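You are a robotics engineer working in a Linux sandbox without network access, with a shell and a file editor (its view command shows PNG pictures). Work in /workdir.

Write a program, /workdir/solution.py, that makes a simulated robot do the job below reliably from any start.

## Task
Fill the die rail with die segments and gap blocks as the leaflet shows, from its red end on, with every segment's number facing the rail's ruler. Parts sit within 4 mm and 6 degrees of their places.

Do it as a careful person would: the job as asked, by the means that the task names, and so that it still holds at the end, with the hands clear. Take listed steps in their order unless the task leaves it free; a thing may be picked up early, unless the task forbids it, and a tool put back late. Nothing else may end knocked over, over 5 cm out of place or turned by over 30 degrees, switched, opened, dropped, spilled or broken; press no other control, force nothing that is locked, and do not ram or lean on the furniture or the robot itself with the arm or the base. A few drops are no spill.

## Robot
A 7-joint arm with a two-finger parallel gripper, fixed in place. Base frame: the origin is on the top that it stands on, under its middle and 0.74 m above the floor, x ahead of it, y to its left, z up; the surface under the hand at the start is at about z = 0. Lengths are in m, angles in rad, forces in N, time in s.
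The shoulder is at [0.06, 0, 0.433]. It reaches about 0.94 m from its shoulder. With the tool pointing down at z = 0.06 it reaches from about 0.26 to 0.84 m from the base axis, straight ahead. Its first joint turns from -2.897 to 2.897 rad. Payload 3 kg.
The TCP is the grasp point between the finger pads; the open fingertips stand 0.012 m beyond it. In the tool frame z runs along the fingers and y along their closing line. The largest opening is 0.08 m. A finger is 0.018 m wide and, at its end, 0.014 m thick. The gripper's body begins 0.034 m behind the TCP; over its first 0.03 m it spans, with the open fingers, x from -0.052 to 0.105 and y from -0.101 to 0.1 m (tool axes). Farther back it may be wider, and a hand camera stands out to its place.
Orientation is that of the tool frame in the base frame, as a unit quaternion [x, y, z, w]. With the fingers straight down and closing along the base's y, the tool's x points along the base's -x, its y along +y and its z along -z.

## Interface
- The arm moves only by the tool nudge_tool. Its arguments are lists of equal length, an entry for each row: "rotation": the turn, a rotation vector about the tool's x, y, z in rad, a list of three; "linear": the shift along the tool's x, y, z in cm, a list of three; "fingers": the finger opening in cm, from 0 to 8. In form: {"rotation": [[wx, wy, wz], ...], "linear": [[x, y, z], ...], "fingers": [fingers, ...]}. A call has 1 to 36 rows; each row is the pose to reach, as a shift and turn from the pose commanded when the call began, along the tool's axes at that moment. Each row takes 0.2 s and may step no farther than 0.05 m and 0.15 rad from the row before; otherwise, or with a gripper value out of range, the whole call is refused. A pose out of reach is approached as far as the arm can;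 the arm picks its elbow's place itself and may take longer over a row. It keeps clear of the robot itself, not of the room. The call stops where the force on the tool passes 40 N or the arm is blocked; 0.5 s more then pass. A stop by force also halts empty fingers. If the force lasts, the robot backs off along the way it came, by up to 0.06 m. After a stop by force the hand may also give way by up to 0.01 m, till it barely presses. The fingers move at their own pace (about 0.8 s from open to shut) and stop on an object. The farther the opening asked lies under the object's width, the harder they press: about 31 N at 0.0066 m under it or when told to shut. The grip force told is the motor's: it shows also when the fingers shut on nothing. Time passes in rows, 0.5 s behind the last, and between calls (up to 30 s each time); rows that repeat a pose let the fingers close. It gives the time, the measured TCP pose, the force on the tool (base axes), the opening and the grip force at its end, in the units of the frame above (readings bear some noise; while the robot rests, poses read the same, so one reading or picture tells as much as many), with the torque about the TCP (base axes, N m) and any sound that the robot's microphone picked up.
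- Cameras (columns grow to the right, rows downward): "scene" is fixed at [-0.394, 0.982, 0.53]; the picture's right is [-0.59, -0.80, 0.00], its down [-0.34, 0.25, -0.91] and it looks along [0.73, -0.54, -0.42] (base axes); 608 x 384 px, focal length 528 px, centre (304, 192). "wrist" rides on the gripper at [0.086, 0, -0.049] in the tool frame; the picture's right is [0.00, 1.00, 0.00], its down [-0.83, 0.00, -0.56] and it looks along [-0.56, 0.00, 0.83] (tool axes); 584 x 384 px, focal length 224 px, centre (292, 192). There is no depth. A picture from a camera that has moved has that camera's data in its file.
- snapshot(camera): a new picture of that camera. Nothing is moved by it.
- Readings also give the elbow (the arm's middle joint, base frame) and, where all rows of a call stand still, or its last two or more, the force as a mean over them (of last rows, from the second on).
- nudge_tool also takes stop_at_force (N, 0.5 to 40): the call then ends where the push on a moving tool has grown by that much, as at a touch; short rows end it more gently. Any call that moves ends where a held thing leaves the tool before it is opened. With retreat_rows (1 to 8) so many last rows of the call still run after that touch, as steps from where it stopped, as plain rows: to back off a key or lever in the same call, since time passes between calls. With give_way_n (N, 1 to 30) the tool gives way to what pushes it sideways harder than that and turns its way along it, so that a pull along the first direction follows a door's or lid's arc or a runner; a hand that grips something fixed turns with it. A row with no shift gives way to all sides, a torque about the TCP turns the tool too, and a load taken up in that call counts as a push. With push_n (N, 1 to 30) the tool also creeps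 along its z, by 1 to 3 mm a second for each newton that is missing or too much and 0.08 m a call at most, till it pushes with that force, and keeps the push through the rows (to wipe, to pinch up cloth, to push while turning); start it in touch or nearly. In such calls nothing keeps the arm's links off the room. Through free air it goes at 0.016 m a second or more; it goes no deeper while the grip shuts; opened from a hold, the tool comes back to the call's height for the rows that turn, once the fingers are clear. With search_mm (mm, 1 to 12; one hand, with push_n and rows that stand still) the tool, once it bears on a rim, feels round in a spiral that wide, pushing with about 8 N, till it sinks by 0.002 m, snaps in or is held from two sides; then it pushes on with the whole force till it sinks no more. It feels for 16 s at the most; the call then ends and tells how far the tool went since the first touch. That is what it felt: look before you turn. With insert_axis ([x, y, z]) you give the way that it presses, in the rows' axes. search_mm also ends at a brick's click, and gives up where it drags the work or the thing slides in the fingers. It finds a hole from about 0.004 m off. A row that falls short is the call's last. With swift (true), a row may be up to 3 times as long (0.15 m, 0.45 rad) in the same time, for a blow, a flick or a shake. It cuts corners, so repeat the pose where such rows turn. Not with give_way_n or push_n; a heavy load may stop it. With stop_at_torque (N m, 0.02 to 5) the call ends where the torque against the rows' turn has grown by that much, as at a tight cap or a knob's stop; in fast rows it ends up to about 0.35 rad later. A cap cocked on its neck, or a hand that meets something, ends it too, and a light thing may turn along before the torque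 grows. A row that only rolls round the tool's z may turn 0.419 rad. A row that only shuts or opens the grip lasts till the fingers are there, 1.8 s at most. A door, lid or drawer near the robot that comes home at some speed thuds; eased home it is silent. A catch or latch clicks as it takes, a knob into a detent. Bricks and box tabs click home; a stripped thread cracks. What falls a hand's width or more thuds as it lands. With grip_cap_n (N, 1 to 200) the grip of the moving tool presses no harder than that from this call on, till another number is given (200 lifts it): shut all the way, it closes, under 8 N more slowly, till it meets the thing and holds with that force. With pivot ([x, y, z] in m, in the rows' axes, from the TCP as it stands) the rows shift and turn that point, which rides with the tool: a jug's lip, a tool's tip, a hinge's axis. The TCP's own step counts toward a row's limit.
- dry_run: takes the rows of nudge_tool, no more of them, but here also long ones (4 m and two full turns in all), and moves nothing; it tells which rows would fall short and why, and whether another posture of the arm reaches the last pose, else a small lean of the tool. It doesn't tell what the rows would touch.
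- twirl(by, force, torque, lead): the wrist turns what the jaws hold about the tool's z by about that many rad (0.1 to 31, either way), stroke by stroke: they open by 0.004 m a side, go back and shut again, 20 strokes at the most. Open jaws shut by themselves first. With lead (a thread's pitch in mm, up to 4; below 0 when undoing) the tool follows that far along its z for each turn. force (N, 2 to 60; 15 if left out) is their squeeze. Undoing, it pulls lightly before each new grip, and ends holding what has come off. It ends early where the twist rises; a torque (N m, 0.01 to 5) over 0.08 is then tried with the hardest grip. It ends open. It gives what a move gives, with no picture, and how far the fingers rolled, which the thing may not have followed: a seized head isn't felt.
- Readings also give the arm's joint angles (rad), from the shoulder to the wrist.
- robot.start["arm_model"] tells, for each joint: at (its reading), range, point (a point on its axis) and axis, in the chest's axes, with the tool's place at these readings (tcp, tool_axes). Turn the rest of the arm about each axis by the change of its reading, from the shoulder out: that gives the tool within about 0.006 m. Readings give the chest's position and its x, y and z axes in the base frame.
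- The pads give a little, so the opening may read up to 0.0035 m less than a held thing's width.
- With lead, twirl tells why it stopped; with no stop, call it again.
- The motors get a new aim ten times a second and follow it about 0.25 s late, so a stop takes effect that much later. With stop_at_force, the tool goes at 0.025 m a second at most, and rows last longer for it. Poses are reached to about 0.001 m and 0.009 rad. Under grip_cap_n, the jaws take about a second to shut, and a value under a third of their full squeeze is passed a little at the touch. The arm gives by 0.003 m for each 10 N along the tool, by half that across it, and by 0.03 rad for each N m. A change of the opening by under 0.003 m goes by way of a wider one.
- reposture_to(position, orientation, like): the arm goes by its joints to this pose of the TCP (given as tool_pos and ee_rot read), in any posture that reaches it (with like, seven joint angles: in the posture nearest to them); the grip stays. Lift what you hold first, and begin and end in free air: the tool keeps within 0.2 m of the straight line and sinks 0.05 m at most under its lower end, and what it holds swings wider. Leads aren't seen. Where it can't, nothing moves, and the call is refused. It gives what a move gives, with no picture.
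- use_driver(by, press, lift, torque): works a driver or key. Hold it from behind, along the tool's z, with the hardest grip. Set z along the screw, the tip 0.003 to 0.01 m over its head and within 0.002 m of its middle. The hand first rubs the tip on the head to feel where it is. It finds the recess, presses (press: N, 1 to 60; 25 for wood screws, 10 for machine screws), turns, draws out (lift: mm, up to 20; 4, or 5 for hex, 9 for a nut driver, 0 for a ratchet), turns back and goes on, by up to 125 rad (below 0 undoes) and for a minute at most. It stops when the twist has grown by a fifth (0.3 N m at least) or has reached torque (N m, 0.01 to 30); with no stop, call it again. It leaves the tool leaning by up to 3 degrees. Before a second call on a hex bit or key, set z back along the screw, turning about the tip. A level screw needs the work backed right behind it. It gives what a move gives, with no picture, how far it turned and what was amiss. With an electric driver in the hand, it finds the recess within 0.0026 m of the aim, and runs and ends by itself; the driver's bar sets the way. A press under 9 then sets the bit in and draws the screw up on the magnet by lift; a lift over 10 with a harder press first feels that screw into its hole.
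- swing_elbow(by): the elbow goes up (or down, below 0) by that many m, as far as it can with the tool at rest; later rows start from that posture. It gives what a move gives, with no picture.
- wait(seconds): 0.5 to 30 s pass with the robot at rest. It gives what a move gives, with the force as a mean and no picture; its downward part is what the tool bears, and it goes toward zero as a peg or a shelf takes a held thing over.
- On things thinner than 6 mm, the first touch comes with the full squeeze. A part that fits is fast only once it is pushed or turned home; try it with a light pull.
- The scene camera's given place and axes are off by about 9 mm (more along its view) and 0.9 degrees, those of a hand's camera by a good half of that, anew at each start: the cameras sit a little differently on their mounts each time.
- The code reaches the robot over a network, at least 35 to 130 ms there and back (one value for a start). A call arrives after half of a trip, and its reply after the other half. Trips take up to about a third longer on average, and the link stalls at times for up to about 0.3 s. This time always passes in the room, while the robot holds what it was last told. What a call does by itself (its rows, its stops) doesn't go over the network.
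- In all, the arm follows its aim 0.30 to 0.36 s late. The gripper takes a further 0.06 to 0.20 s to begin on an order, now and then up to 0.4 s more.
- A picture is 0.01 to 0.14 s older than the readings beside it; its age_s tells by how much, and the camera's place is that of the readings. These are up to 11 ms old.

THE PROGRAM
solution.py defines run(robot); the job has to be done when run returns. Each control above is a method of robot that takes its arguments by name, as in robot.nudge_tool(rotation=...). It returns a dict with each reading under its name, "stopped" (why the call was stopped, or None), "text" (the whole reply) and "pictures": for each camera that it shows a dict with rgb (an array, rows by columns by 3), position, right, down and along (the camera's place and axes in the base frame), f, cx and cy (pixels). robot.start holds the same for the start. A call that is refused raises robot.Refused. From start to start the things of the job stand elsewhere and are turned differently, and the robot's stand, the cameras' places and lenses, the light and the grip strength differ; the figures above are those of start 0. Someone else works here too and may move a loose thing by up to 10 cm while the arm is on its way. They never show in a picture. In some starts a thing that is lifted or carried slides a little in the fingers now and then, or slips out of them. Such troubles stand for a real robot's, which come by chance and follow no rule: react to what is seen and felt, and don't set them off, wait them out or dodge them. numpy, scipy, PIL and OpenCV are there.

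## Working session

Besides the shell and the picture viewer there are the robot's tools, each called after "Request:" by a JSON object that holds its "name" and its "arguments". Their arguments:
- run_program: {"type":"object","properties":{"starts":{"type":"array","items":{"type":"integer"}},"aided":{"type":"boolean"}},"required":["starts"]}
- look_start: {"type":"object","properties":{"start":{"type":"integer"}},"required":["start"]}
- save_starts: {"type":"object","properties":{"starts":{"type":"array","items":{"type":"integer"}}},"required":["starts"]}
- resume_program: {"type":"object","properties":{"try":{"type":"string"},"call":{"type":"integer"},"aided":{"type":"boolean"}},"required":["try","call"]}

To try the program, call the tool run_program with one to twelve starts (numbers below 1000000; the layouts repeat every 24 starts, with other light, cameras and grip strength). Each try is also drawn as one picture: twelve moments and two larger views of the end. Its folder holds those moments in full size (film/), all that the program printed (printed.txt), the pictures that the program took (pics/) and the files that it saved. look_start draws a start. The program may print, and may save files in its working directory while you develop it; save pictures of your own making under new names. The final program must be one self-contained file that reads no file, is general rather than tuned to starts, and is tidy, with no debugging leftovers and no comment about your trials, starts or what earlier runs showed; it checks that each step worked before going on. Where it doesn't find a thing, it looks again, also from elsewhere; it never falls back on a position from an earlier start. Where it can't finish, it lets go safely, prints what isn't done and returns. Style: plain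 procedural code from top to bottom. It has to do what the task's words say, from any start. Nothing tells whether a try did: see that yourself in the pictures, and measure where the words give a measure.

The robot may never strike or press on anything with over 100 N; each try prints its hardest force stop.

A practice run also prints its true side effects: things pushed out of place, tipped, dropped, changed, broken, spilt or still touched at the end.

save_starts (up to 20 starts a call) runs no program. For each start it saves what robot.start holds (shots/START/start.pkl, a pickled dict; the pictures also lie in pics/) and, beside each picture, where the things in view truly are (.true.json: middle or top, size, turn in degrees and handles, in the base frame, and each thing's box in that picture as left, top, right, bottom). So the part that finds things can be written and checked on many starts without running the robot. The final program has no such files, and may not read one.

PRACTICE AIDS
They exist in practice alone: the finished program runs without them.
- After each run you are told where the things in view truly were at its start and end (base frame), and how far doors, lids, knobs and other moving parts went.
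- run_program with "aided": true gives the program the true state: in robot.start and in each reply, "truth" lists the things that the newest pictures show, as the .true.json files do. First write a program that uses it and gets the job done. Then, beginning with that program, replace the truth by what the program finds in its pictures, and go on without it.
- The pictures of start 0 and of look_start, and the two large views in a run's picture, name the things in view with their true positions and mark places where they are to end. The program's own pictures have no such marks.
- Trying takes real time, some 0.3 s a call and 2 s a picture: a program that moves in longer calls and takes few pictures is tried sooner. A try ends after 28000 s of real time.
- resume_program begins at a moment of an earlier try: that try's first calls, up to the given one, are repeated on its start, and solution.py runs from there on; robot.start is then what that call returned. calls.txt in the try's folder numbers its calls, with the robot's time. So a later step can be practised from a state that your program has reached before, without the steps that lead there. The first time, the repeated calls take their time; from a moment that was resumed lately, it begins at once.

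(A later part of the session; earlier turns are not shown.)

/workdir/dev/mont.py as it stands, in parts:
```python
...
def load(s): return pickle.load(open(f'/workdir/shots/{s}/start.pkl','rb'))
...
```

View /workdir/dev/a.png

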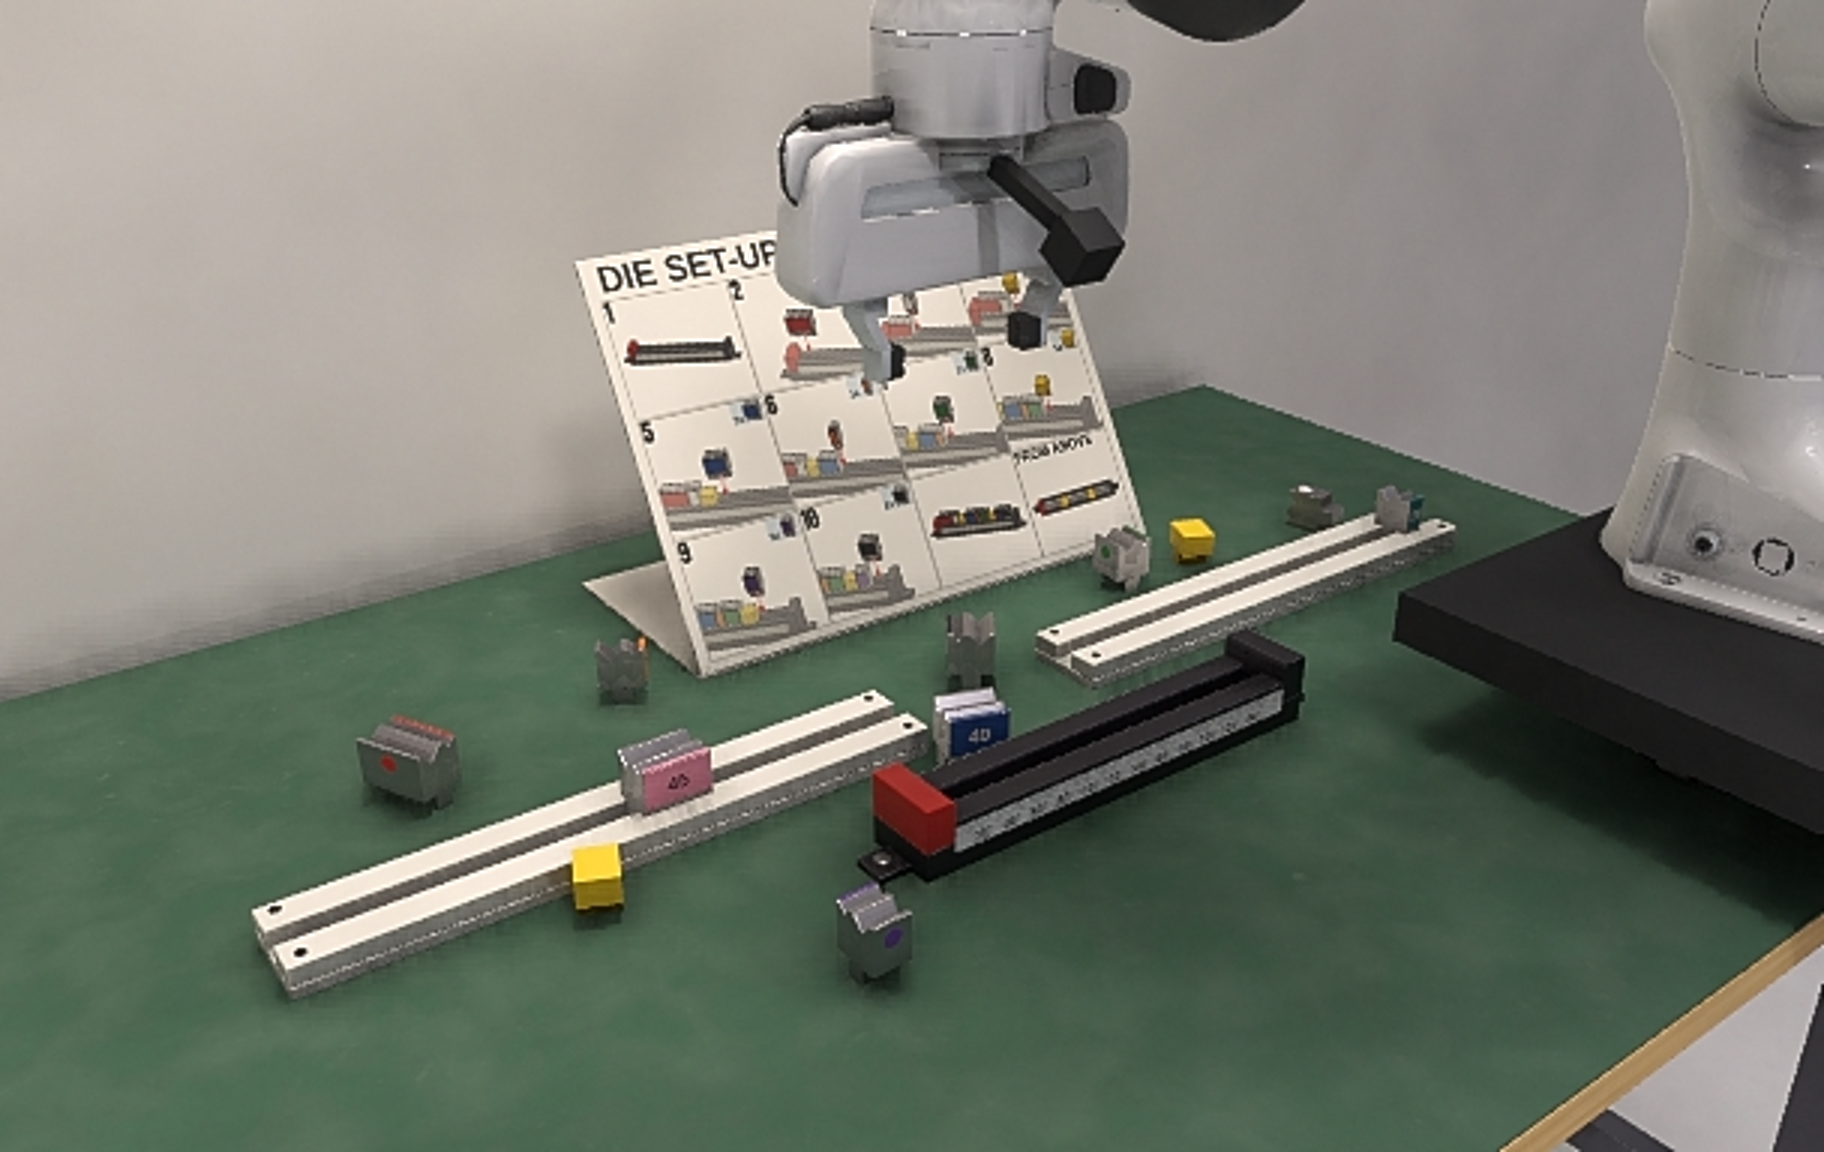

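View /workdir/dev/b.png

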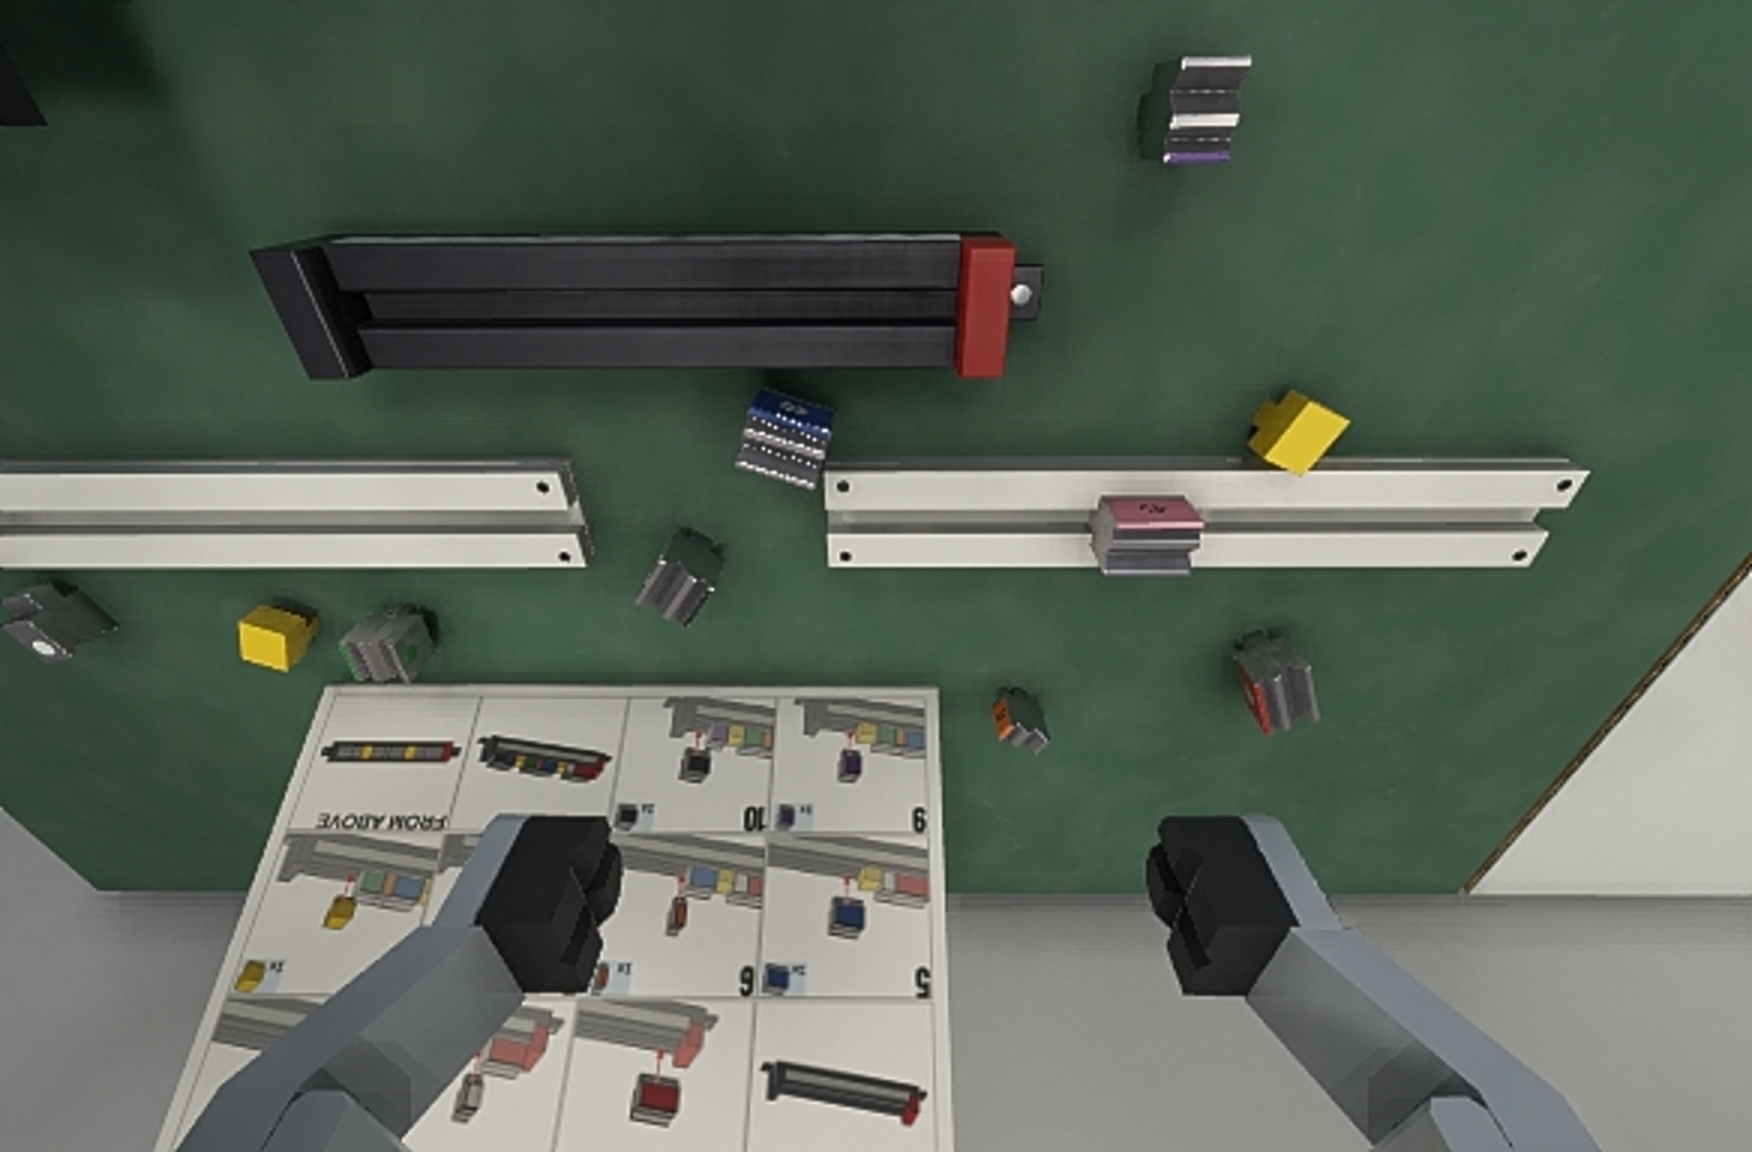

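View /workdir/dev/m0.png

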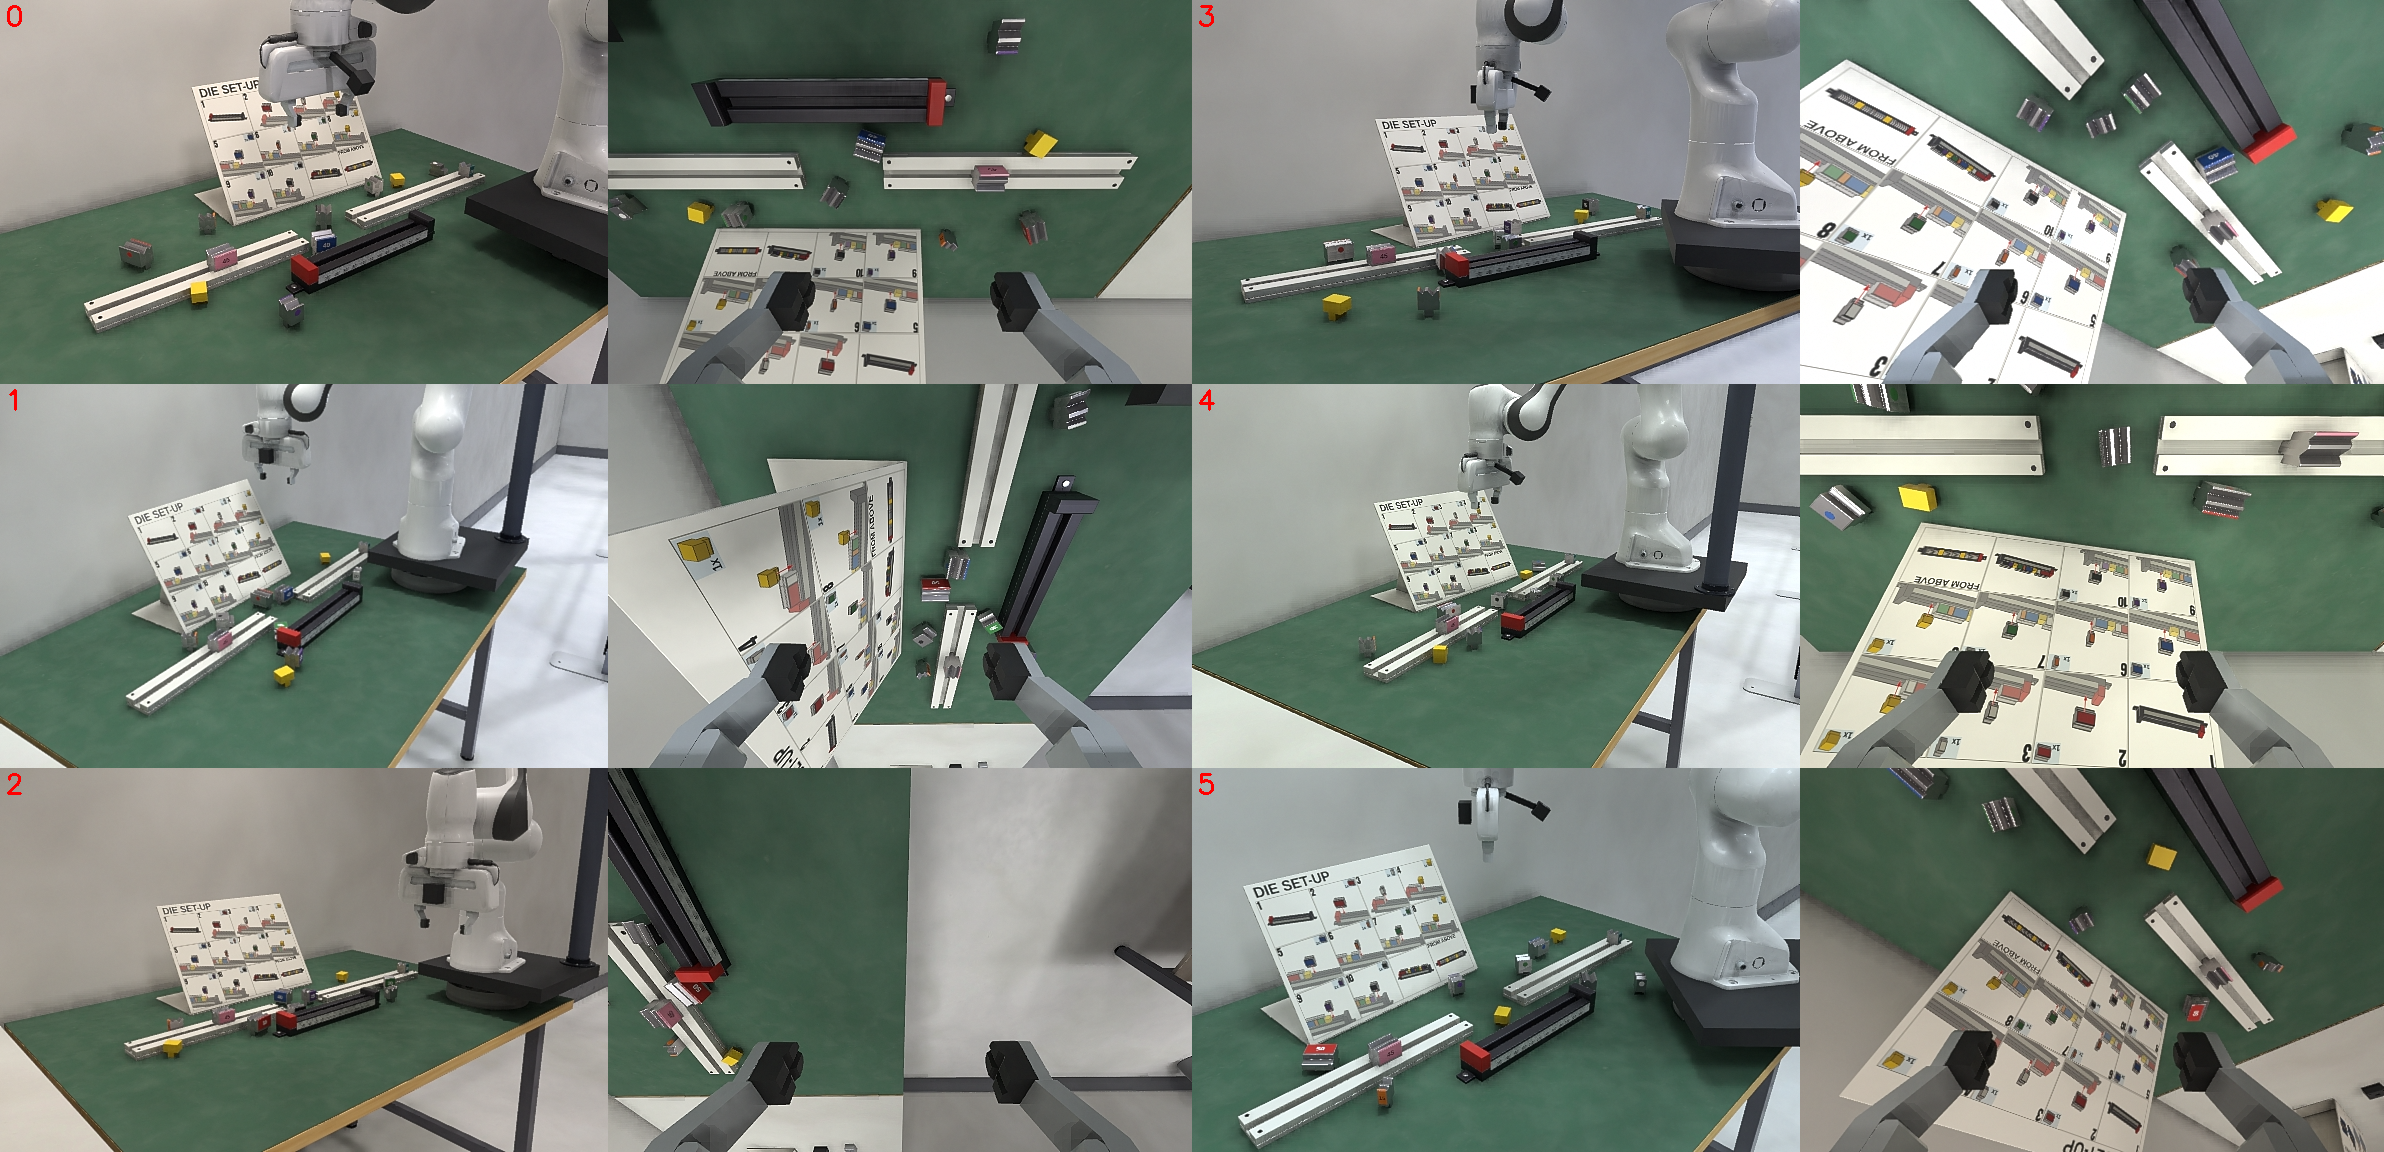

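View /workdir/dev/m1.png

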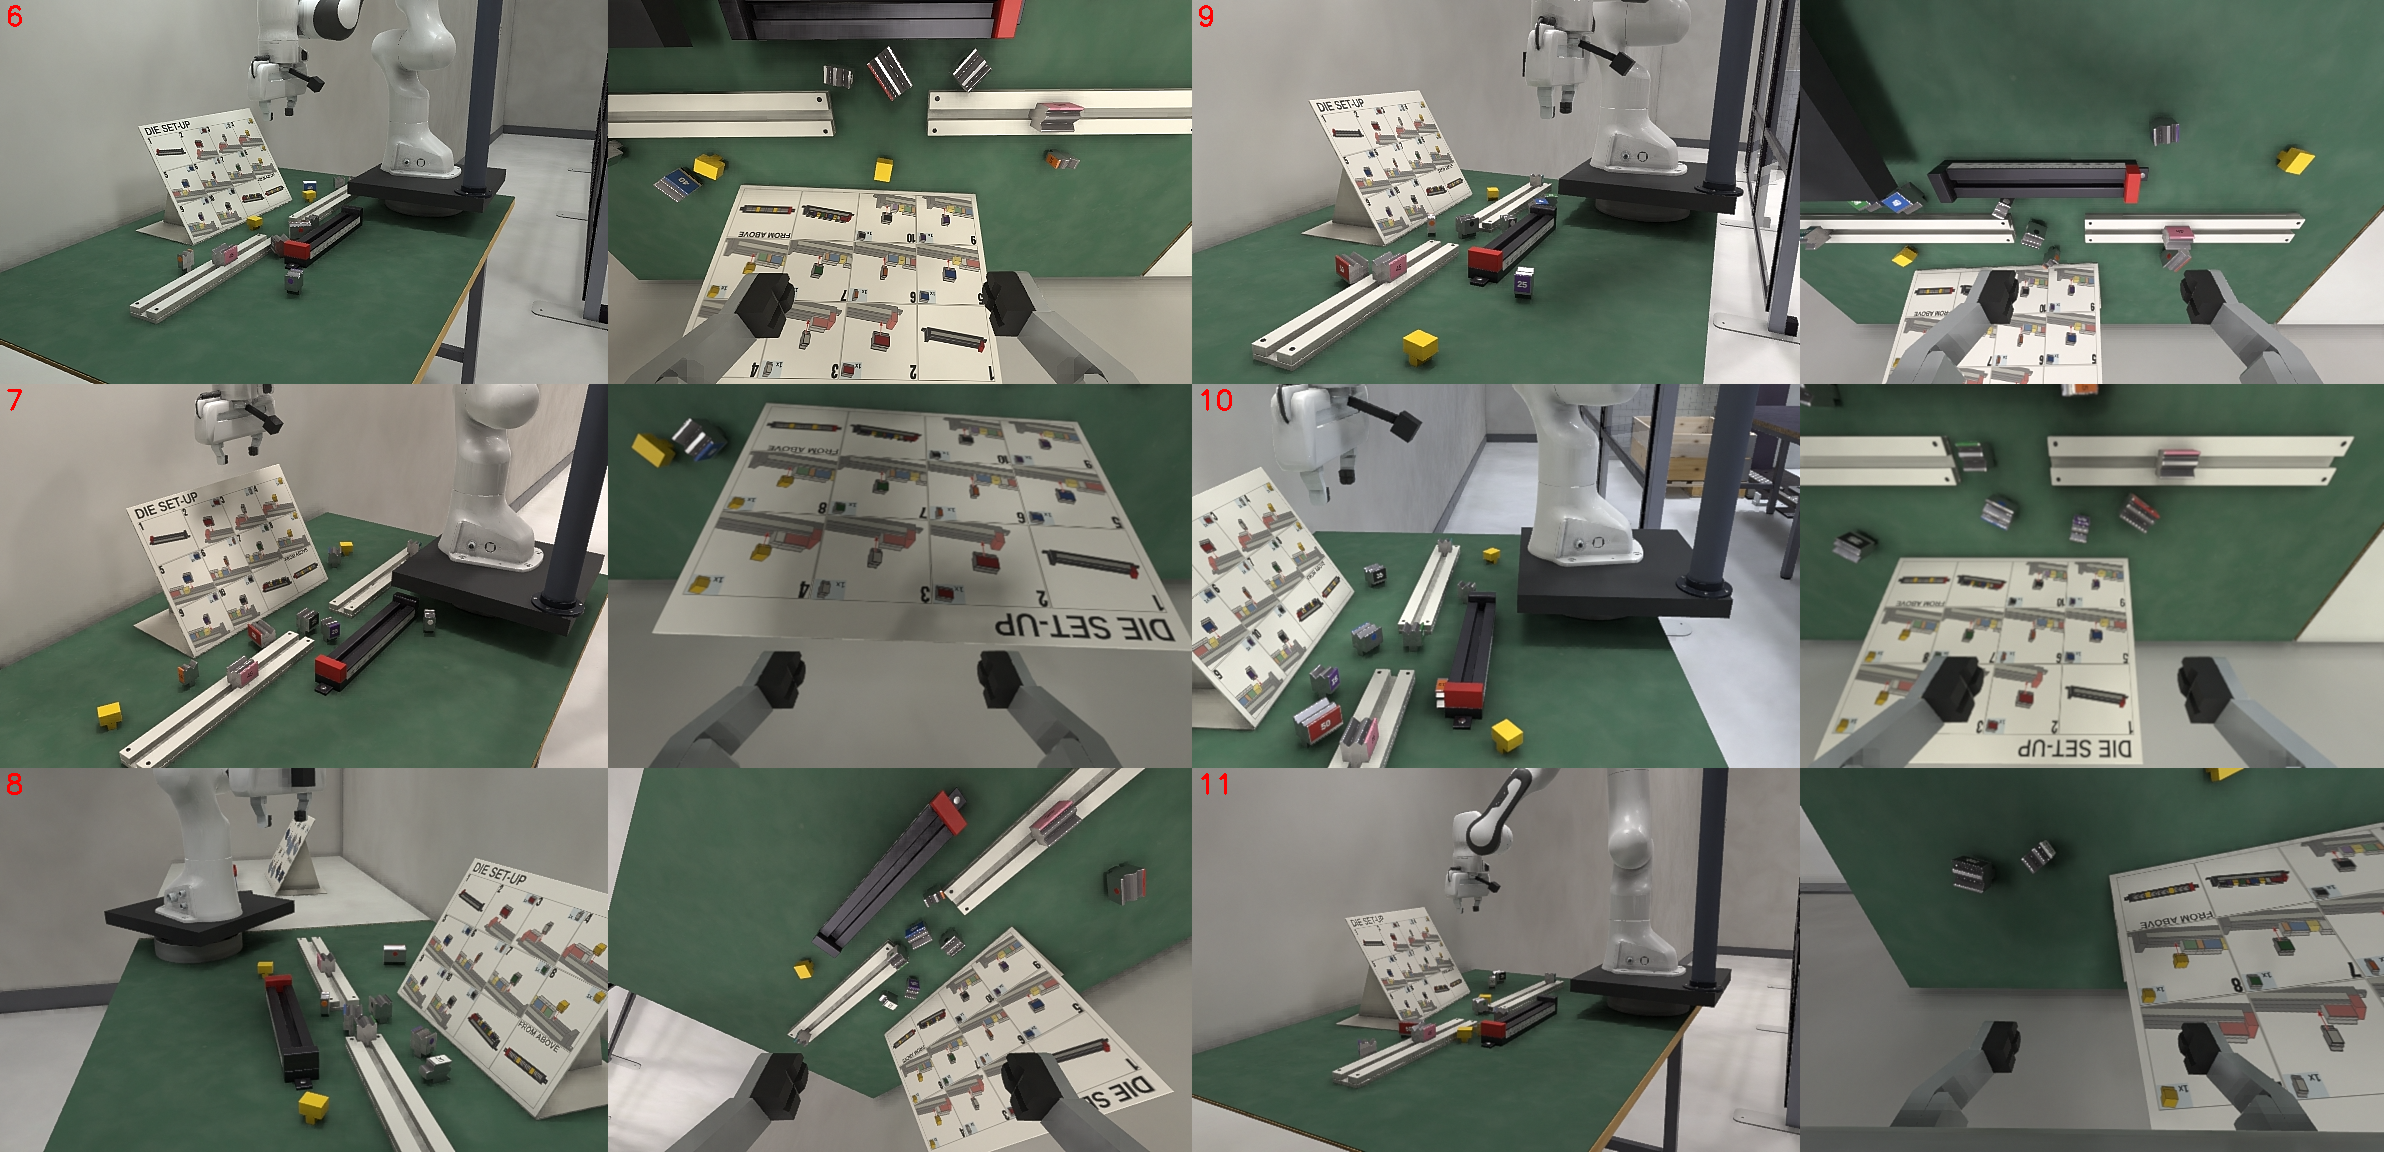

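```bash
cd /workdir; python3 -c "
import json,pickle
for s in range(24):
    T={}
    d=pickle.load(open(f'shots/{s}/start.pkl','rb'))
    for c in ['scene','wrist']:
        for t in json.load(open(f'shots/{s}/pics/000_{c}.true.json'))['things']:
            T[(t['name'],tuple(t['centre']))]=t
    print('==',s,d['tool_pos'],d['pictures']['scene']['position'],d['pictures']['scene']['f'],d['pictures']['wrist']['f'])
    print('; '.join('%s %s %d t%d%s'%(t['name'].replace(' die segment',''),','.join('%d'%round(v*1000) for v in t['centre']),t['yaw'],t['tilt'],'' if s>2 else ' L%d'%(t['size'][0]*1000)) for t in T.values()))
"
```

```text
== 0 [0.235, 0.5006, 0.2945] [-0.394  0.982  0.53 ] 527.5 224.0
red 447,752,21 26 t0 L50; white 400,-13,16 103 t90 L20; gap block 279,710,15 66 t0 L25; blue 278,453,21 -109 t0 L40; orange 481,593,21 -30 t0 L15; green 415,197,21 -4 t0 L30; gap block 412,122,15 -115 t0 L25; purple 145,620,21 91 t0 L25; black 365,385,21 144 t0 L35; pink 330,640,30 -90 t0 L45; leaflet 564,328,133 -90 t0 L420
== 1 [0.247, -0.358, 0.2968] [1.3562 0.4597 0.6298] 527.5 224.0
red 413,-291,21 -89 t0 L50; white 150,-157,21 108 t0 L20; gap block 653,-50,15 -109 t0 L25; blue 360,-260,21 177 t0 L40; orange 665,-297,21 -145 t0 L15; green 503,-167,16 -50 t90 L30; gap block 80,-306,15 -47 t0 L25; purple 595,-67,21 -163 t0 L25; black 544,-300,16 42 t90 L35; leaflet 415,-444,133 179 t0 L420; teal -30,-230,30 -180 t0 L18
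== 2 [0.46, 0.1543, 0.281] [1.3272 0.7256 0.4608] 527.5 224.0
red 638,-210,21 -165 t0 L50; white 231,-155,21 -92 t0 L20; gap block 850,-227,15 39 t0 L25; blue 471,-327,21 111 t0 L40; orange 794,-319,21 86 t0 L15; green 154,-224,21 139 t0 L30; gap block 193,-379,15 105 t0 L25; purple 416,-285,21 -179 t0 L25; black 523,-210,21 172 t0 L35
== 3 [0.4843, -0.0259, 0.258] [0.2293 1.0286 0.3296] 527.5 224.0
red 753,155,21 44 t0; white 478,-18,21 -158 t0; gap block 627,377,15 81 t0; blue 538,148,21 -59 t0; orange 500,337,21 107 t0; green 442,28,21 45 t0; gap block 327,-288,15 84 t0; purple 465,-98,21 143 t0; black 311,-384,21 128 t0; leaflet 607,-196,133 -124 t0; pink 651,184,30 -135 t0
== 4 [0.3909, 0.2874, 0.2726] [-0.3377  1.4156  0.4852] 527.5 224.0
red 388,456,21 80 t0; white 265,233,21 -126 t0; gap block 275,636,16 26 t90; blue 401,-44,16 32 t90; orange 414,704,21 -50 t0; green 279,77,21 -14 t0; gap block 387,65,15 168 t0; purple 252,547,21 -48 t0; black 329,316,21 7 t0; leaflet 554,235,133 -99 t0; pink 330,540,30 -90 t0
== 5 [0.4828, -0.0478, 0.3154] [0.4725 0.8973 0.5485] 527.5 224.0
red 759,185,16 -178 t90; white 166,-71,21 -5 t0; gap block 455,51,15 165 t0; blue 366,-249,21 45 t0; orange 632,278,21 173 t0; green 407,-159,21 13 t0; gap block 309,-339,15 -132 t0; purple 549,-62,21 28 t0; black 276,-70,21 88 t0; leaflet 722,-87,133 -133 t0; pink 651,184,30 -135 t0
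== 6 [0.2271, 0.4233, 0.2994] [-0.378   1.4221  0.4443] 527.5 224.0
red 177,418,21 35 t0; white 179,354,21 -11 t0; gap block 316,402,15 78 t0; blue 339,61,21 -150 t0; orange 299,680,21 -3 t0; green 284,-31,21 -51 t0; gap block 309,123,15 -33 t0; purple 55,663,21 7 t0; black 174,516,21 138 t0; leaflet 460,351,133 -93 t0; pink 230,640,30 -90 t0
== 7 [0.4511, 0.3316, 0.3281] [-0.2842  1.112   0.5601] 527.5 224.0
red 292,468,21 162 t0; white 48,235,21 29 t0; gap block 339,778,15 -30 t0; blue 381,68,21 122 t0; orange 313,637,21 176 t0; gap block 394,-8,15 -51 t0; purple 194,375,21 -113 t0; black 250,373,21 -91 t0; leaflet 448,364,133 -93 t0
== 8 [0.4431, -0.1975, 0.3618] [ 0.981  -0.8745  0.4336] 527.5 224.0
red 469,168,21 -149 t0; white 736,-232,16 -35 t90; gap block 266,-53,15 124 t0; blue 559,-168,21 -59 t0; orange 485,-145,21 -150 t0; green 605,-208,30 133 t0; gap block 643,-407,15 100 t0; purple 693,-177,21 -105 t0; black 578,-103,21 138 t0; pink 382,14,30 -45 t0
== 9 [0.0737, 0.4876, 0.2731] [-0.1679  1.2491  0.3426] 517.4 224.0
red 343,650,21 153 t0; white 212,334,21 56 t0; gap block 132,791,15 -103 t0; blue 209,164,16 118 t90; orange 349,400,21 33 t0; green 206,98,16 114 t90; gap block 353,95,15 -148 t0; purple 84,581,21 -169 t0; black 283,374,21 62 t0; pink 280,640,30 -90 t0
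== 10 [0.3645, 0.3744, 0.3228] [0.1303 0.9695 0.4696] 510.7 224.0
red 400,449,21 -123 t0; white 251,49,21 -105 t0; gap block 153,456,15 -138 t0; blue 397,238,21 61 t0; orange 250,363,16 3 t90; green 322,223,21 -89 t0; gap block 216,-163,15 142 t0; purple 424,359,21 -102 t0; black 457,-23,21 -130 t0; pink 330,490,30 -90 t0; leaflet 588,233,133 -90 t0
== 11 [0.5347, 0.0852, 0.2621] [-0.3365  1.4455  0.3734] 527.5 224.0
red 395,549,21 -165 t0; white 492,16,21 -144 t0; gap block 279,508,15 115 t0; blue 266,364,21 114 t0; orange 264,459,16 -90 t90; green 366,298,21 78 t0; gap block 400,214,15 114 t0; purple 383,705,21 141 t0; black 513,-71,21 -105 t0; leaflet 574,327,133 -79 t0; teal 330,-80,30 -90 t0
== 12 [0.3472, 0.3864, 0.327] [-0.26    1.0202  0.4681] 527.5 224.0
red 441,617,21 -32 t0; white 422,13,21 97 t0; gap block 161,608,15 -91 t0; blue 338,338,21 66 t0; orange 379,461,21 98 t0; green 401,161,21 81 t0; gap block 275,-72,15 144 t0; purple 284,342,21 -166 t0; black 411,-55,16 -93 t90; leaflet 566,310,133 -81 t0; pink 330,590,30 -90 t0
== 13 [0.482, 0.2849, 0.3143] [-0.2068  1.4734  0.667 ] 527.5 224.0
red 156,708,21 82 t0; white 519,150,21 -29 t0; gap block 235,695,15 -148 t0; blue 390,658,21 -114 t0; orange 142,634,21 78 t0; green 295,457,21 -110 t0; gap block 403,121,16 -71 t90; purple 401,523,21 67 t0; black 263,361,21 170 t0; leaflet 583,498,133 -95 t0; teal 330,20,30 -90 t0
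== 14 [0.432, 0.0845, 0.3469] [1.2432 0.0725 0.4472] 511.3 224.0
red 772,-401,16 -2 t90; white 367,-323,21 41 t0; gap block 496,-279,15 -156 t0; blue 424,-386,21 -147 t0; orange 784,-232,21 116 t0; green 381,-268,21 123 t0; gap block 58,-379,15 -8 t0; purple 350,-393,21 -103 t0; black 191,-402,21 -118 t0
== 15 [0.5521, 0.0931, 0.2636] [ 1.1976 -0.2311  0.372 ] 527.5 224.0
red 274,216,21 -157 t0; white 684,353,16 0 t90; gap block 425,342,15 -133 t0; blue 351,348,16 -35 t90; orange 208,358,21 171 t0; green 536,226,21 42 t0; gap block 770,206,15 15 t0; purple 476,331,21 177 t0; black 403,232,21 38 t0; teal 830,280,30 0 t0
== 16 [0.557, 0.0424, 0.288] [0.9163 0.7321 0.4191] 513.8 224.0
red 778,108,21 -137 t0; white 291,-285,21 -145 t0; gap block 629,268,15 19 t0; blue 484,-62,21 79 t0; orange 648,84,21 119 t0; green 452,41,21 -137 t0; gap block 144,-247,15 -112 t0; purple 541,-13,21 -110 t0; black 379,-16,21 135 t0; pink 651,184,30 -135 t0; leaflet 597,-206,133 -144 t0
== 17 [0.355, 0.4321, 0.3479] [-0.0849  1.2181  0.3556] 513.8 224.0
red 280,322,16 176 t90; white 417,-51,21 -177 t0; gap block 201,754,15 78 t0; blue 388,269,21 -131 t0; orange 411,685,21 27 t0; green 207,-50,21 -6 t0; gap block 264,102,16 -55 t90; purple 289,367,21 93 t0; black 273,206,21 -123 t0; leaflet 572,434,133 -93 t0; pink 330,590,30 -90 t0
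== 18 [0.367, -0.3175, 0.3289] [1.0893 0.2396 0.3748] 527.5 224.0
red 374,-340,21 -112 t0; white 43,-368,21 -144 t0; gap block 491,-340,15 -59 t0; blue 404,-250,21 -2 t0; orange 690,-356,21 -84 t0; green 317,-342,21 -8 t0; gap block 211,-222,15 -93 t0; purple 223,-348,21 -118 t0; black 141,-377,21 -114 t0; leaflet 401,-518,133 -172 t0; pink 640,-280,30 -180 t0
== 19 [-0.0437, 0.3726, 0.3167] [-0.1708  1.0732  0.5075] 493.3 224.0
red 340,582,21 -16 t0; white 351,11,21 -152 t0; gap block 145,668,15 -173 t0; blue 255,377,16 167 t90; orange 199,682,21 4 t0; green 332,310,21 -174 t0; gap block 234,339,15 -59 t0; purple 348,668,21 -104 t0; black 369,101,21 -3 t0
== 20 [0.0144, 0.4496, 0.3136] [-0.1974  1.1004  0.5644] 527.5 224.0
red 268,470,21 -109 t0; white 400,58,21 37 t0; gap block 292,348,15 -137 t0; blue 351,325,21 110 t0; orange 384,777,21 -136 t0; green 386,263,21 54 t0; gap block 401,-10,15 9 t0; purple 409,531,21 -147 t0; black 404,462,21 7 t0; pink 330,590,30 -90 t0
== 21 [0.427, 0.0196, 0.3278] [1.1038 0.3823 0.3552] 527.5 224.0
red 425,-324,21 115 t0; white 274,-367,21 -115 t0; gap block 713,-86,15 5 t0; blue 333,-225,18 -33 t48; orange 652,-346,21 -72 t0; green 185,-231,16 87 t90; gap block 190,-431,15 77 t0; purple 416,-234,21 -51 t0; black 93,-343,21 -174 t0
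== 22 [0.479, -0.0766, 0.2962] [0.8914 0.8851 0.4664] 515.4 224.0
red 588,121,21 180 t0; white 325,4,21 -176 t0; gap block 555,225,15 -71 t0; blue 784,282,16 100 t90; orange 666,390,21 92 t0; green 531,159,21 29 t0; gap block 475,-30,15 -120 t0; purple 795,326,21 29 t0; black 421,101,16 144 t90; leaflet 723,-31,133 -140 t0; teal 247,-148,30 -135 t0
== 23 [0.2216, 0.4311, 0.2707] [0.6063 1.1065 0.3573] 527.5 224.0
red 502,273,21 53 t0; white 347,-89,21 -98 t0; gap block 500,134,15 138 t0; blue 402,-26,21 -153 t0; orange 826,329,21 -31 t0; green 455,218,21 -13 t0; gap block 302,61,15 16 t0; purple 353,126,21 44 t0; black 439,153,21 -151 t0
```

```bash
cd /workdir; cat > solution.py <<'E'
import numpy as np, pickle, time
from scipy.spatial.transform import Rotation as Rot
LOG=[]
def down(yaw, tilt=0.0):
    return (Rot.from_euler('z',yaw,degrees=True)*Rot.from_quat([0,1,0,0])*Rot.from_euler('y',tilt,degrees=True))
def run(robot):
    st=robot.start
    cur=[np.array(st['tool_pos']),Rot.from_quat(st['ee_rot'])]
    def go(p,R,f=8,**k):
        p=np.array(p,float)
        while True:
            d=cur[1].inv().apply(p-cur[0]); w=(cur[1].inv()*R).as_rotvec()
            n=int(max(1,np.ceil(np.linalg.norm(d)/0.04),np.ceil(np.linalg.norm(w)/0.14)))
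            m=min(n,34)
            r=robot.nudge_tool(rotation=[list(w*i/n) for i in list(range(1,m+1))+[m]],linear=[list(d*100*i/n) for i in list(range(1,m+1))+[m]],fingers=[f]*(m+1),**k)
            cur[0]=cur[0]+cur[1].apply(d*m/n); cur[1]=cur[1]*Rot.from_rotvec(w*m/n)
            if m==n: break
        print(r['text'],list(r['pictures']),cur[0],cur[1].as_quat())
        return r
    def snap(c='wrist'):
        r=robot.snapshot(camera=c); LOG.append(r); print('snap',r['text'], list(r.keys()))
    t=time.time()
    go([0.23,0.45,0.2],down(0));snap()
    go([0.23,0.45,0.12],down(0));snap()
    go([0.20,0.52,0.09],down(0));snap()
    go([0.20,0.33,0.09],down(0));snap();snap('scene')
    go([0.15,0.62,0.10],down(0));snap()
    go([0.15,0.62,0.10],down(90));snap();snap('scene')
    go([0.28,0.71,0.08],down(90));snap()
    go([0.42,0.33,0.25],down(0));snap()
    go([0.40,0.0,0.10],down(0));snap()
    print(robot.dry_run(rotation=[[0,0,0]],linear=[[0,50,0]],fingers=[8]))
    print(robot.dry_run(rotation=[[0,0,3.0]],linear=[[0,0,0]],fingers=[8]))
    print(robot.dry_run(rotation=[[0,0,-3.0]],linear=[[0,0,0]],fingers=[8]))
    pickle.dump(LOG,open('log.pkl','wb'))
    print(time.time()-t)
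E
```

```text
(no output)
```

Request:
{"name": "run_program", "arguments": {"starts": [0], "aided": true}}

```text
start 0: the program ran to its end; ended at 23 s after 23 calls; force stops 0; side effects: none; picture: runs/004_start0/film.png
truly, at the start (base frame, m): red die segment middle [0.447, 0.752, 0.021], turned 26.0 degrees; white die segment middle [0.4, -0.013, 0.016], turned 103.0 degrees; gap block middle [0.279, 0.71, 0.015], turned 66.0 degrees; blue die segment middle [0.278, 0.453, 0.021], turned -109.0 degrees; orange die segment middle [0.481, 0.593, 0.021], turned -30.0 degrees; green die segment middle [0.415, 0.197, 0.021], turned -4.0 degrees; gap block middle [0.412, 0.122, 0.015], turned -115.0 degrees; purple die segment middle [0.145, 0.62, 0.021], turned 91.0 degrees; black die segment middle [0.365, 0.385, 0.021], turned 144.0 degrees; pink die segment middle [0.33, 0.64, 0.03], turned -90.0 degrees; leaflet middle [0.564, 0.328, 0.133], turned -90.0 degrees
truly, at the end (base frame, m): red die segment middle [0.447, 0.752, 0.021], turned 26.0 degrees; white die segment middle [0.4, -0.013, 0.016], turned 103.0 degrees; gap block middle [0.279, 0.71, 0.015], turned 66.0 degrees; blue die segment middle [0.278, 0.453, 0.021], turned -109.0 degrees; orange die segment middle [0.481, 0.593, 0.021], turned -30.0 degrees; green die segment middle [0.415, 0.197, 0.021], turned -4.0 degrees; gap block middle [0.412, 0.122, 0.015], turned -115.0 degrees; purple die segment middle [0.145, 0.62, 0.021], turned 91.0 degrees; black die segment middle [0.365, 0.385, 0.021], turned 144.0 degrees; teal die segment middle [0.33, -0.03, 0.03], turned -90.0 degrees; leaflet middle [0.564, 0.328, 0.133], turned -90.0 degrees
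, 0.042], 'yaw': 103.0, 'tilt': 90, 'foot_top_z': [0.0, 0.032]}, {'name': 'gap block', 'centre': [0.279, 0.71, 0.015], 'size': [0.025, 0.032, 0.03], 'yaw': 66.0, 'tilt': 0, 'foot_top_z': [0.0, 0.03]}, {'name': 'orange die segment', 'centre': [0.481, 0.593, 0.021], 'size': [0.015, 0.032, 0.042], 'yaw': -30.0, 'tilt': 0, 'foot_top_z': [0.0, 0.042]}, {'name': 'green die segment', 'centre': [0.415, 0.197, 0.021], 'size': [0.03, 0.032, 0.042], 'yaw': -4.0, 'tilt': 0, 'foot_top_z': [0.0, 0.042]}, {'name': 'gap block', 'centre': [0.412, 0.122, 0.015], 'size': [0.025, 0.032, 0.03], 'yaw': -115.0, 'tilt': 0, 'foot_top_z': [0.0, 0.03]}, {'name': 'purple die segment', 'centre': [0.145, 0.62, 0.021], 'size': [0.025, 0.032, 0.042], 'yaw': 91.0, 'tilt': 0, 'foot_top_z': [0.0, 0.042]}, {'name': 'teal die segment', 'centre': [0.33, -0.03, 0.03], 'size': [0.018, 0.032, 0.042], 'yaw': -90.0, 'tilt': 0, 'foot_top_z': [0.009, 0.051]}, {'name': 'leaflet', 'centre': [0.564, 0.328, 0.133], 'size': [0.42, 0.193, 0.265], 'yaw': -90.0, 'tilt': 0, 'foot_top_z': [0.0, 0.265]}], 'pictures': {}}
{'stopped': None, 'text': 'every row is in reach', 'every row is in reach': '', 'truth': [{'name': 'red die segment', 'centre': [0.447, 0.752, 0.021], 'size': [0.05, 0.032, 0.042], 'yaw': 26.0, 'tilt': 0, 'foot_top_z': [0.0, 0.042]}, {'name': 'white die segment', 'centre': [0.4, -0.013, 0.016], 'size': [0.02, 0.032, 0.042], 'yaw': 103.0, 'tilt': 90, 'foot_top_z': [0.0, 0.032]}, {'name': 'gap block', 'centre': [0.279, 0.71, 0.015], 'size': [0.025, 0.032, 0.03], 'yaw': 66.0, 'tilt': 0, 'foot_top_z': [0.0, 0.03]}, {'name': 'orange die segment', 'centre': [0.481, 0.593, 0.021], 'size': [0.015, 0.032, 0.042], 'yaw': -30.0, 'tilt': 0, 'foot_top_z': [0.0, 0.042]}, {'name': 'green die segment', 'centre': [0.415, 0.197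, 0.021], 'size': [0.03, 0.032, 0.042], 'yaw': -4.0, 'tilt': 0, 'foot_top_z': [0.0, 0.042]}, {'name': 'gap block', 'centre': [0.412, 0.122, 0.015], 'size': [0.025, 0.032, 0.03], 'yaw': -115.0, 'tilt': 0, 'foot_top_z': [0.0, 0.03]}, {'name': 'purple die segment', 'centre': [0.145, 0.62, 0.021], 'size': [0.025, 0.032, 0.042], 'yaw': 91.0, 'tilt': 0, 'foot_top_z': [0.0, 0.042]}, {'name': 'teal die segment', 'centre': [0.33, -0.03, 0.03], 'size': [0.018, 0.032, 0.042], 'yaw': -90.0, 'tilt': 0, 'foot_top_z': [0.009, 0.051]}, {'name': 'leaflet', 'centre': [0.564, 0.328, 0.133], 'size': [0.42, 0.193, 0.265], 'yaw': -90.0, 'tilt': 0, 'foot_top_z': [0.0, 0.265]}], 'pictures': {}}
24.71075940132141
```

```bash
cd /workdir; ls -R runs/004_start0 | head -70; head -c 3000 runs/004_start0/printed.txt; grep -n "^{" runs/004_start0/printed.txt | cut -c1-500; cat runs/004_start0/calls.txt | cut -c1-200|head
```

```text
runs/004_start0:
calls.txt
film
film.png
log.pkl
pics
printed.txt
solution.py

runs/004_start0/film:
00_0s.png
01_5s.png
02_5s.png
03_7s.png
04_7s.png
05_14s.png
06_14s.png
07_14s.png
08_14s.png
09_19s.png
10_19s.png
11_23s.png

runs/004_start0/pics:
000_scene.json
000_scene.png
000_wrist.json
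000_wrist.png
002_wrist.json
002_wrist.png
004_wrist.json
004_wrist.png
006_wrist.json
006_wrist.png
009_wrist.json
009_wrist.png
010_scene.json
010_scene.png
012_wrist.json
012_wrist.png
015_wrist.json
015_wrist.png
016_scene.json
016_scene.png
018_wrist.json
018_wrist.png
021_wrist.json
021_wrist.png
023_wrist.json
023_wrist.png
time_s: 1.5
tool_pos: [0.2297, 0.45, 0.199]
ee_rot: [0.001, 1.0, 0.0, 0.0]
contact_force: [0.2, -0.1, 1.1]
wrist_torque: [-0.01, -0.01, 0.02]
finger_gap: 0.08
finger_force: 0.1
joint angles: [1.173, 0.244, 0.033, 2.464, -0.019, 0.433, 1.225]
elbow: [0.1181, 0.1444, 0.7205]
joints allow a turn about the tool's z of: [1.571, -5.585]
chest position: [-0.0, 0.0, 0.4332]
chest axes: [[1.0, 0.0, 0.0], [0.0, 1.0, 0.0], [0.0, 0.0, 1.0]] [] [0.23 0.45 0.2 ] [0. 1. 0. 0.]
snap taken ['stopped', 'text', 'taken', 'truth', 'pictures']
time_s: 3.3
tool_pos: [0.2303, 0.4493, 0.1191]
ee_rot: [0.0, 1.0, 0.0, 0.0]
contact_force: [-0.3, -0.6, 0.0]
wrist_torque: [-0.02, -0.04, 0.01]
finger_gap: 0.08
finger_force: 0.1
joint angles: [1.18, 0.469, 0.021, 2.419, -0.038, 0.253, 1.239]
elbow: [0.1411, 0.2008, 0.6778]
joints allow a turn about the tool's z of: [1.571, -5.585]
chest position: [-0.0, 0.0, 0.4332]
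chest axes: [[1.0, 0.0, 0.0], [0.0, 1.0, 0.0], [0.0, 0.0, 1.0]] [] [0.23 0.45 0.12] [0. 1. 0. 0.]
snap taken ['stopped', 'text', 'taken', 'truth', 'pictures']
time_s: 5.0
tool_pos: [0.1992, 0.5199, 0.0901]
ee_rot: [0.0, 1.0, 0.0, 0.0]
contact_force: [0.2, 0.9, 0.2]
wrist_torque: [-0.01, 0.0, -0.01]
finger_gap: 0.08
finger_force: 0.2
joint angles: [1.286, 0.639, 0.017, 2.192, -0.037, 0.311, 1.335]
elbow: [0.1331, 0.2459, 0.6379]
joints allow a turn about the tool's z of: [1.396, -5.76]
chest position: [-0.0, 0.0, 0.4332]
chest axes: [[1.0, 0.0, 0.0], [0.0, 1.0, 0.0], [0.0, 0.0, 1.0]] [] [0.2  0.52 0.09] [0. 1. 0. 0.]
snap taken ['stopped', 'text', 'taken', 'truth', 'pictures']
time_s: 7.1
tool_pos: [0.1989, 0.3298, 0.0897]
ee_rot: [0.0, 1.0, 0.0, 0.0]
contact_force: [-0.6, -0.3, -0.1]
wrist_torque: [-0.03, 0.0, 0.03]
finger_gap: 0.08
finger_force: 0.1
joint angles: [1.164, 0.435, -0.007, 2.759, -0.061, -0.054, 1.22]
elbow: [0.141, 0.19, 0.6854]
joints allow a turn about the tool's z of: [1.92, -5.76]
chest position: [-0.0, 0.0, 0.4332]
chest axes: [[1.0, 0.0, 0.0], [0.0, 1.0, 0.0], [0.0, 0.0, 1.0]] [] [0.2  0.33 0.09] [0. 1. 0. 0.]
snap taken ['stopped', 'text', 'taken', 'truth', 'pictures']
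snap taken ['stopped', 'text', 'taken', 'truth', 'pictures']
time_s: 10.0
tool_pos: [0.1487, 0.6209, 0.1001]
ee_rot: [0.0, 1.0, -0.001, 0.0]
contact_force: [-0.8, 0.1, 0.1]
wrist_torque: [-0.02, 0.0, 0.0]
finger_gap: 0.08
finger_force: 0.0
joint angles: [1.429, 0.771, 0.0, 1.859, 0.0, 0.513, 1.429]
elbow: [0.0999, 0.2767, 0.6014]
joints allow a turn about the tool's z of: [1.222, -5.76]
chest position: [-0.0, 0.0, 0.4332]
chest axes: [[1.0, 0.0, 0.0], [0.0, 1.0, 0.0], [0.0, 0.0, 1.0]] [] [0.15 0.62 0.1 ] [0. 1. 0. 0.]
snap taken ['stopped', 'text', 'taken', 'truth', 'pictures']
time_s: 13.5
tool_pos: [0.1496, 0.6195, 0.1]
ee_rot: [0.708, -0.707, 0.0, 0.0]
contact_force: [-0.2, 0.2, 0.3]
wrist_torque: [0.0, 0.0, -0.02]
finger_gap: 0.08
finger_force: 0.0
joint angles: [1.129, 0.805, 0.293, 1.848, -0.41, 0.55, 0.119]
elbow: [0.1569, 0.2675, 0.5932]
joints allow a turn about the tool120:{'stopped': None, 'text': 'every row is in reach', 'every row is in reach': '', 'truth': [{'name': 'red die segment', 'centre': [0.447, 0.752, 0.021], 'size': [0.05, 0.032, 0.042], 'yaw': 26.0, 'tilt': 0, 'foot_top_z': [0.0, 0.042]}, {'name': 'white die segment', 'centre': [0.4, -0.013, 0.016], 'size': [0.02, 0.032, 0.042], 'yaw': 103.0, 'tilt': 90, 'foot_top_z': [0.0, 0.032]}, {'name': 'gap block', 'centre': [0.279, 0.71, 0.015], 'size': [0.025, 0.032, 0.03], 'yaw': 66.0, 'tilt': 0, 'foot_t
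121:{'stopped': None, 'text': 'every row is in reach', 'every row is in reach': '', 'truth': [{'name': 'red die segment', 'centre': [0.447, 0.752, 0.021], 'size': [0.05, 0.032, 0.042], 'yaw': 26.0, 'tilt': 0, 'foot_top_z': [0.0, 0.042]}, {'name': 'white die segment', 'centre': [0.4, -0.013, 0.016], 'size': [0.02, 0.032, 0.042], 'yaw': 103.0, 'tilt': 90, 'foot_top_z': [0.0, 0.032]}, {'name': 'gap block', 'centre': [0.279, 0.71, 0.015], 'size': [0.025, 0.032, 0.03], 'yaw': 66.0, 'tilt': 0, 'foot_t
122:{'stopped': None, 'text': 'every row is in reach', 'every row is in reach': '', 'truth': [{'name': 'red die segment', 'centre': [0.447, 0.752, 0.021], 'size': [0.05, 0.032, 0.042], 'yaw': 26.0, 'tilt': 0, 'foot_top_z': [0.0, 0.042]}, {'name': 'white die segment', 'centre': [0.4, -0.013, 0.016], 'size': [0.02, 0.032, 0.042], 'yaw': 103.0, 'tilt': 90, 'foot_top_z': [0.0, 0.032]}, {'name': 'gap block', 'centre': [0.279, 0.71, 0.015], 'size': [0.025, 0.032, 0.03], 'yaw': 66.0, 'tilt': 0, 'foot_t
1 1.5 s nudge_tool
2 1.7 s snapshot
3 3.3 s nudge_tool
4 3.4 s snapshot
5 5.0 s nudge_tool
6 5.1 s snapshot
7 7.1 s nudge_tool
8 7.2 s snapshot
9 7.4 s snapshot
10 10.0 s nudge_tool
```

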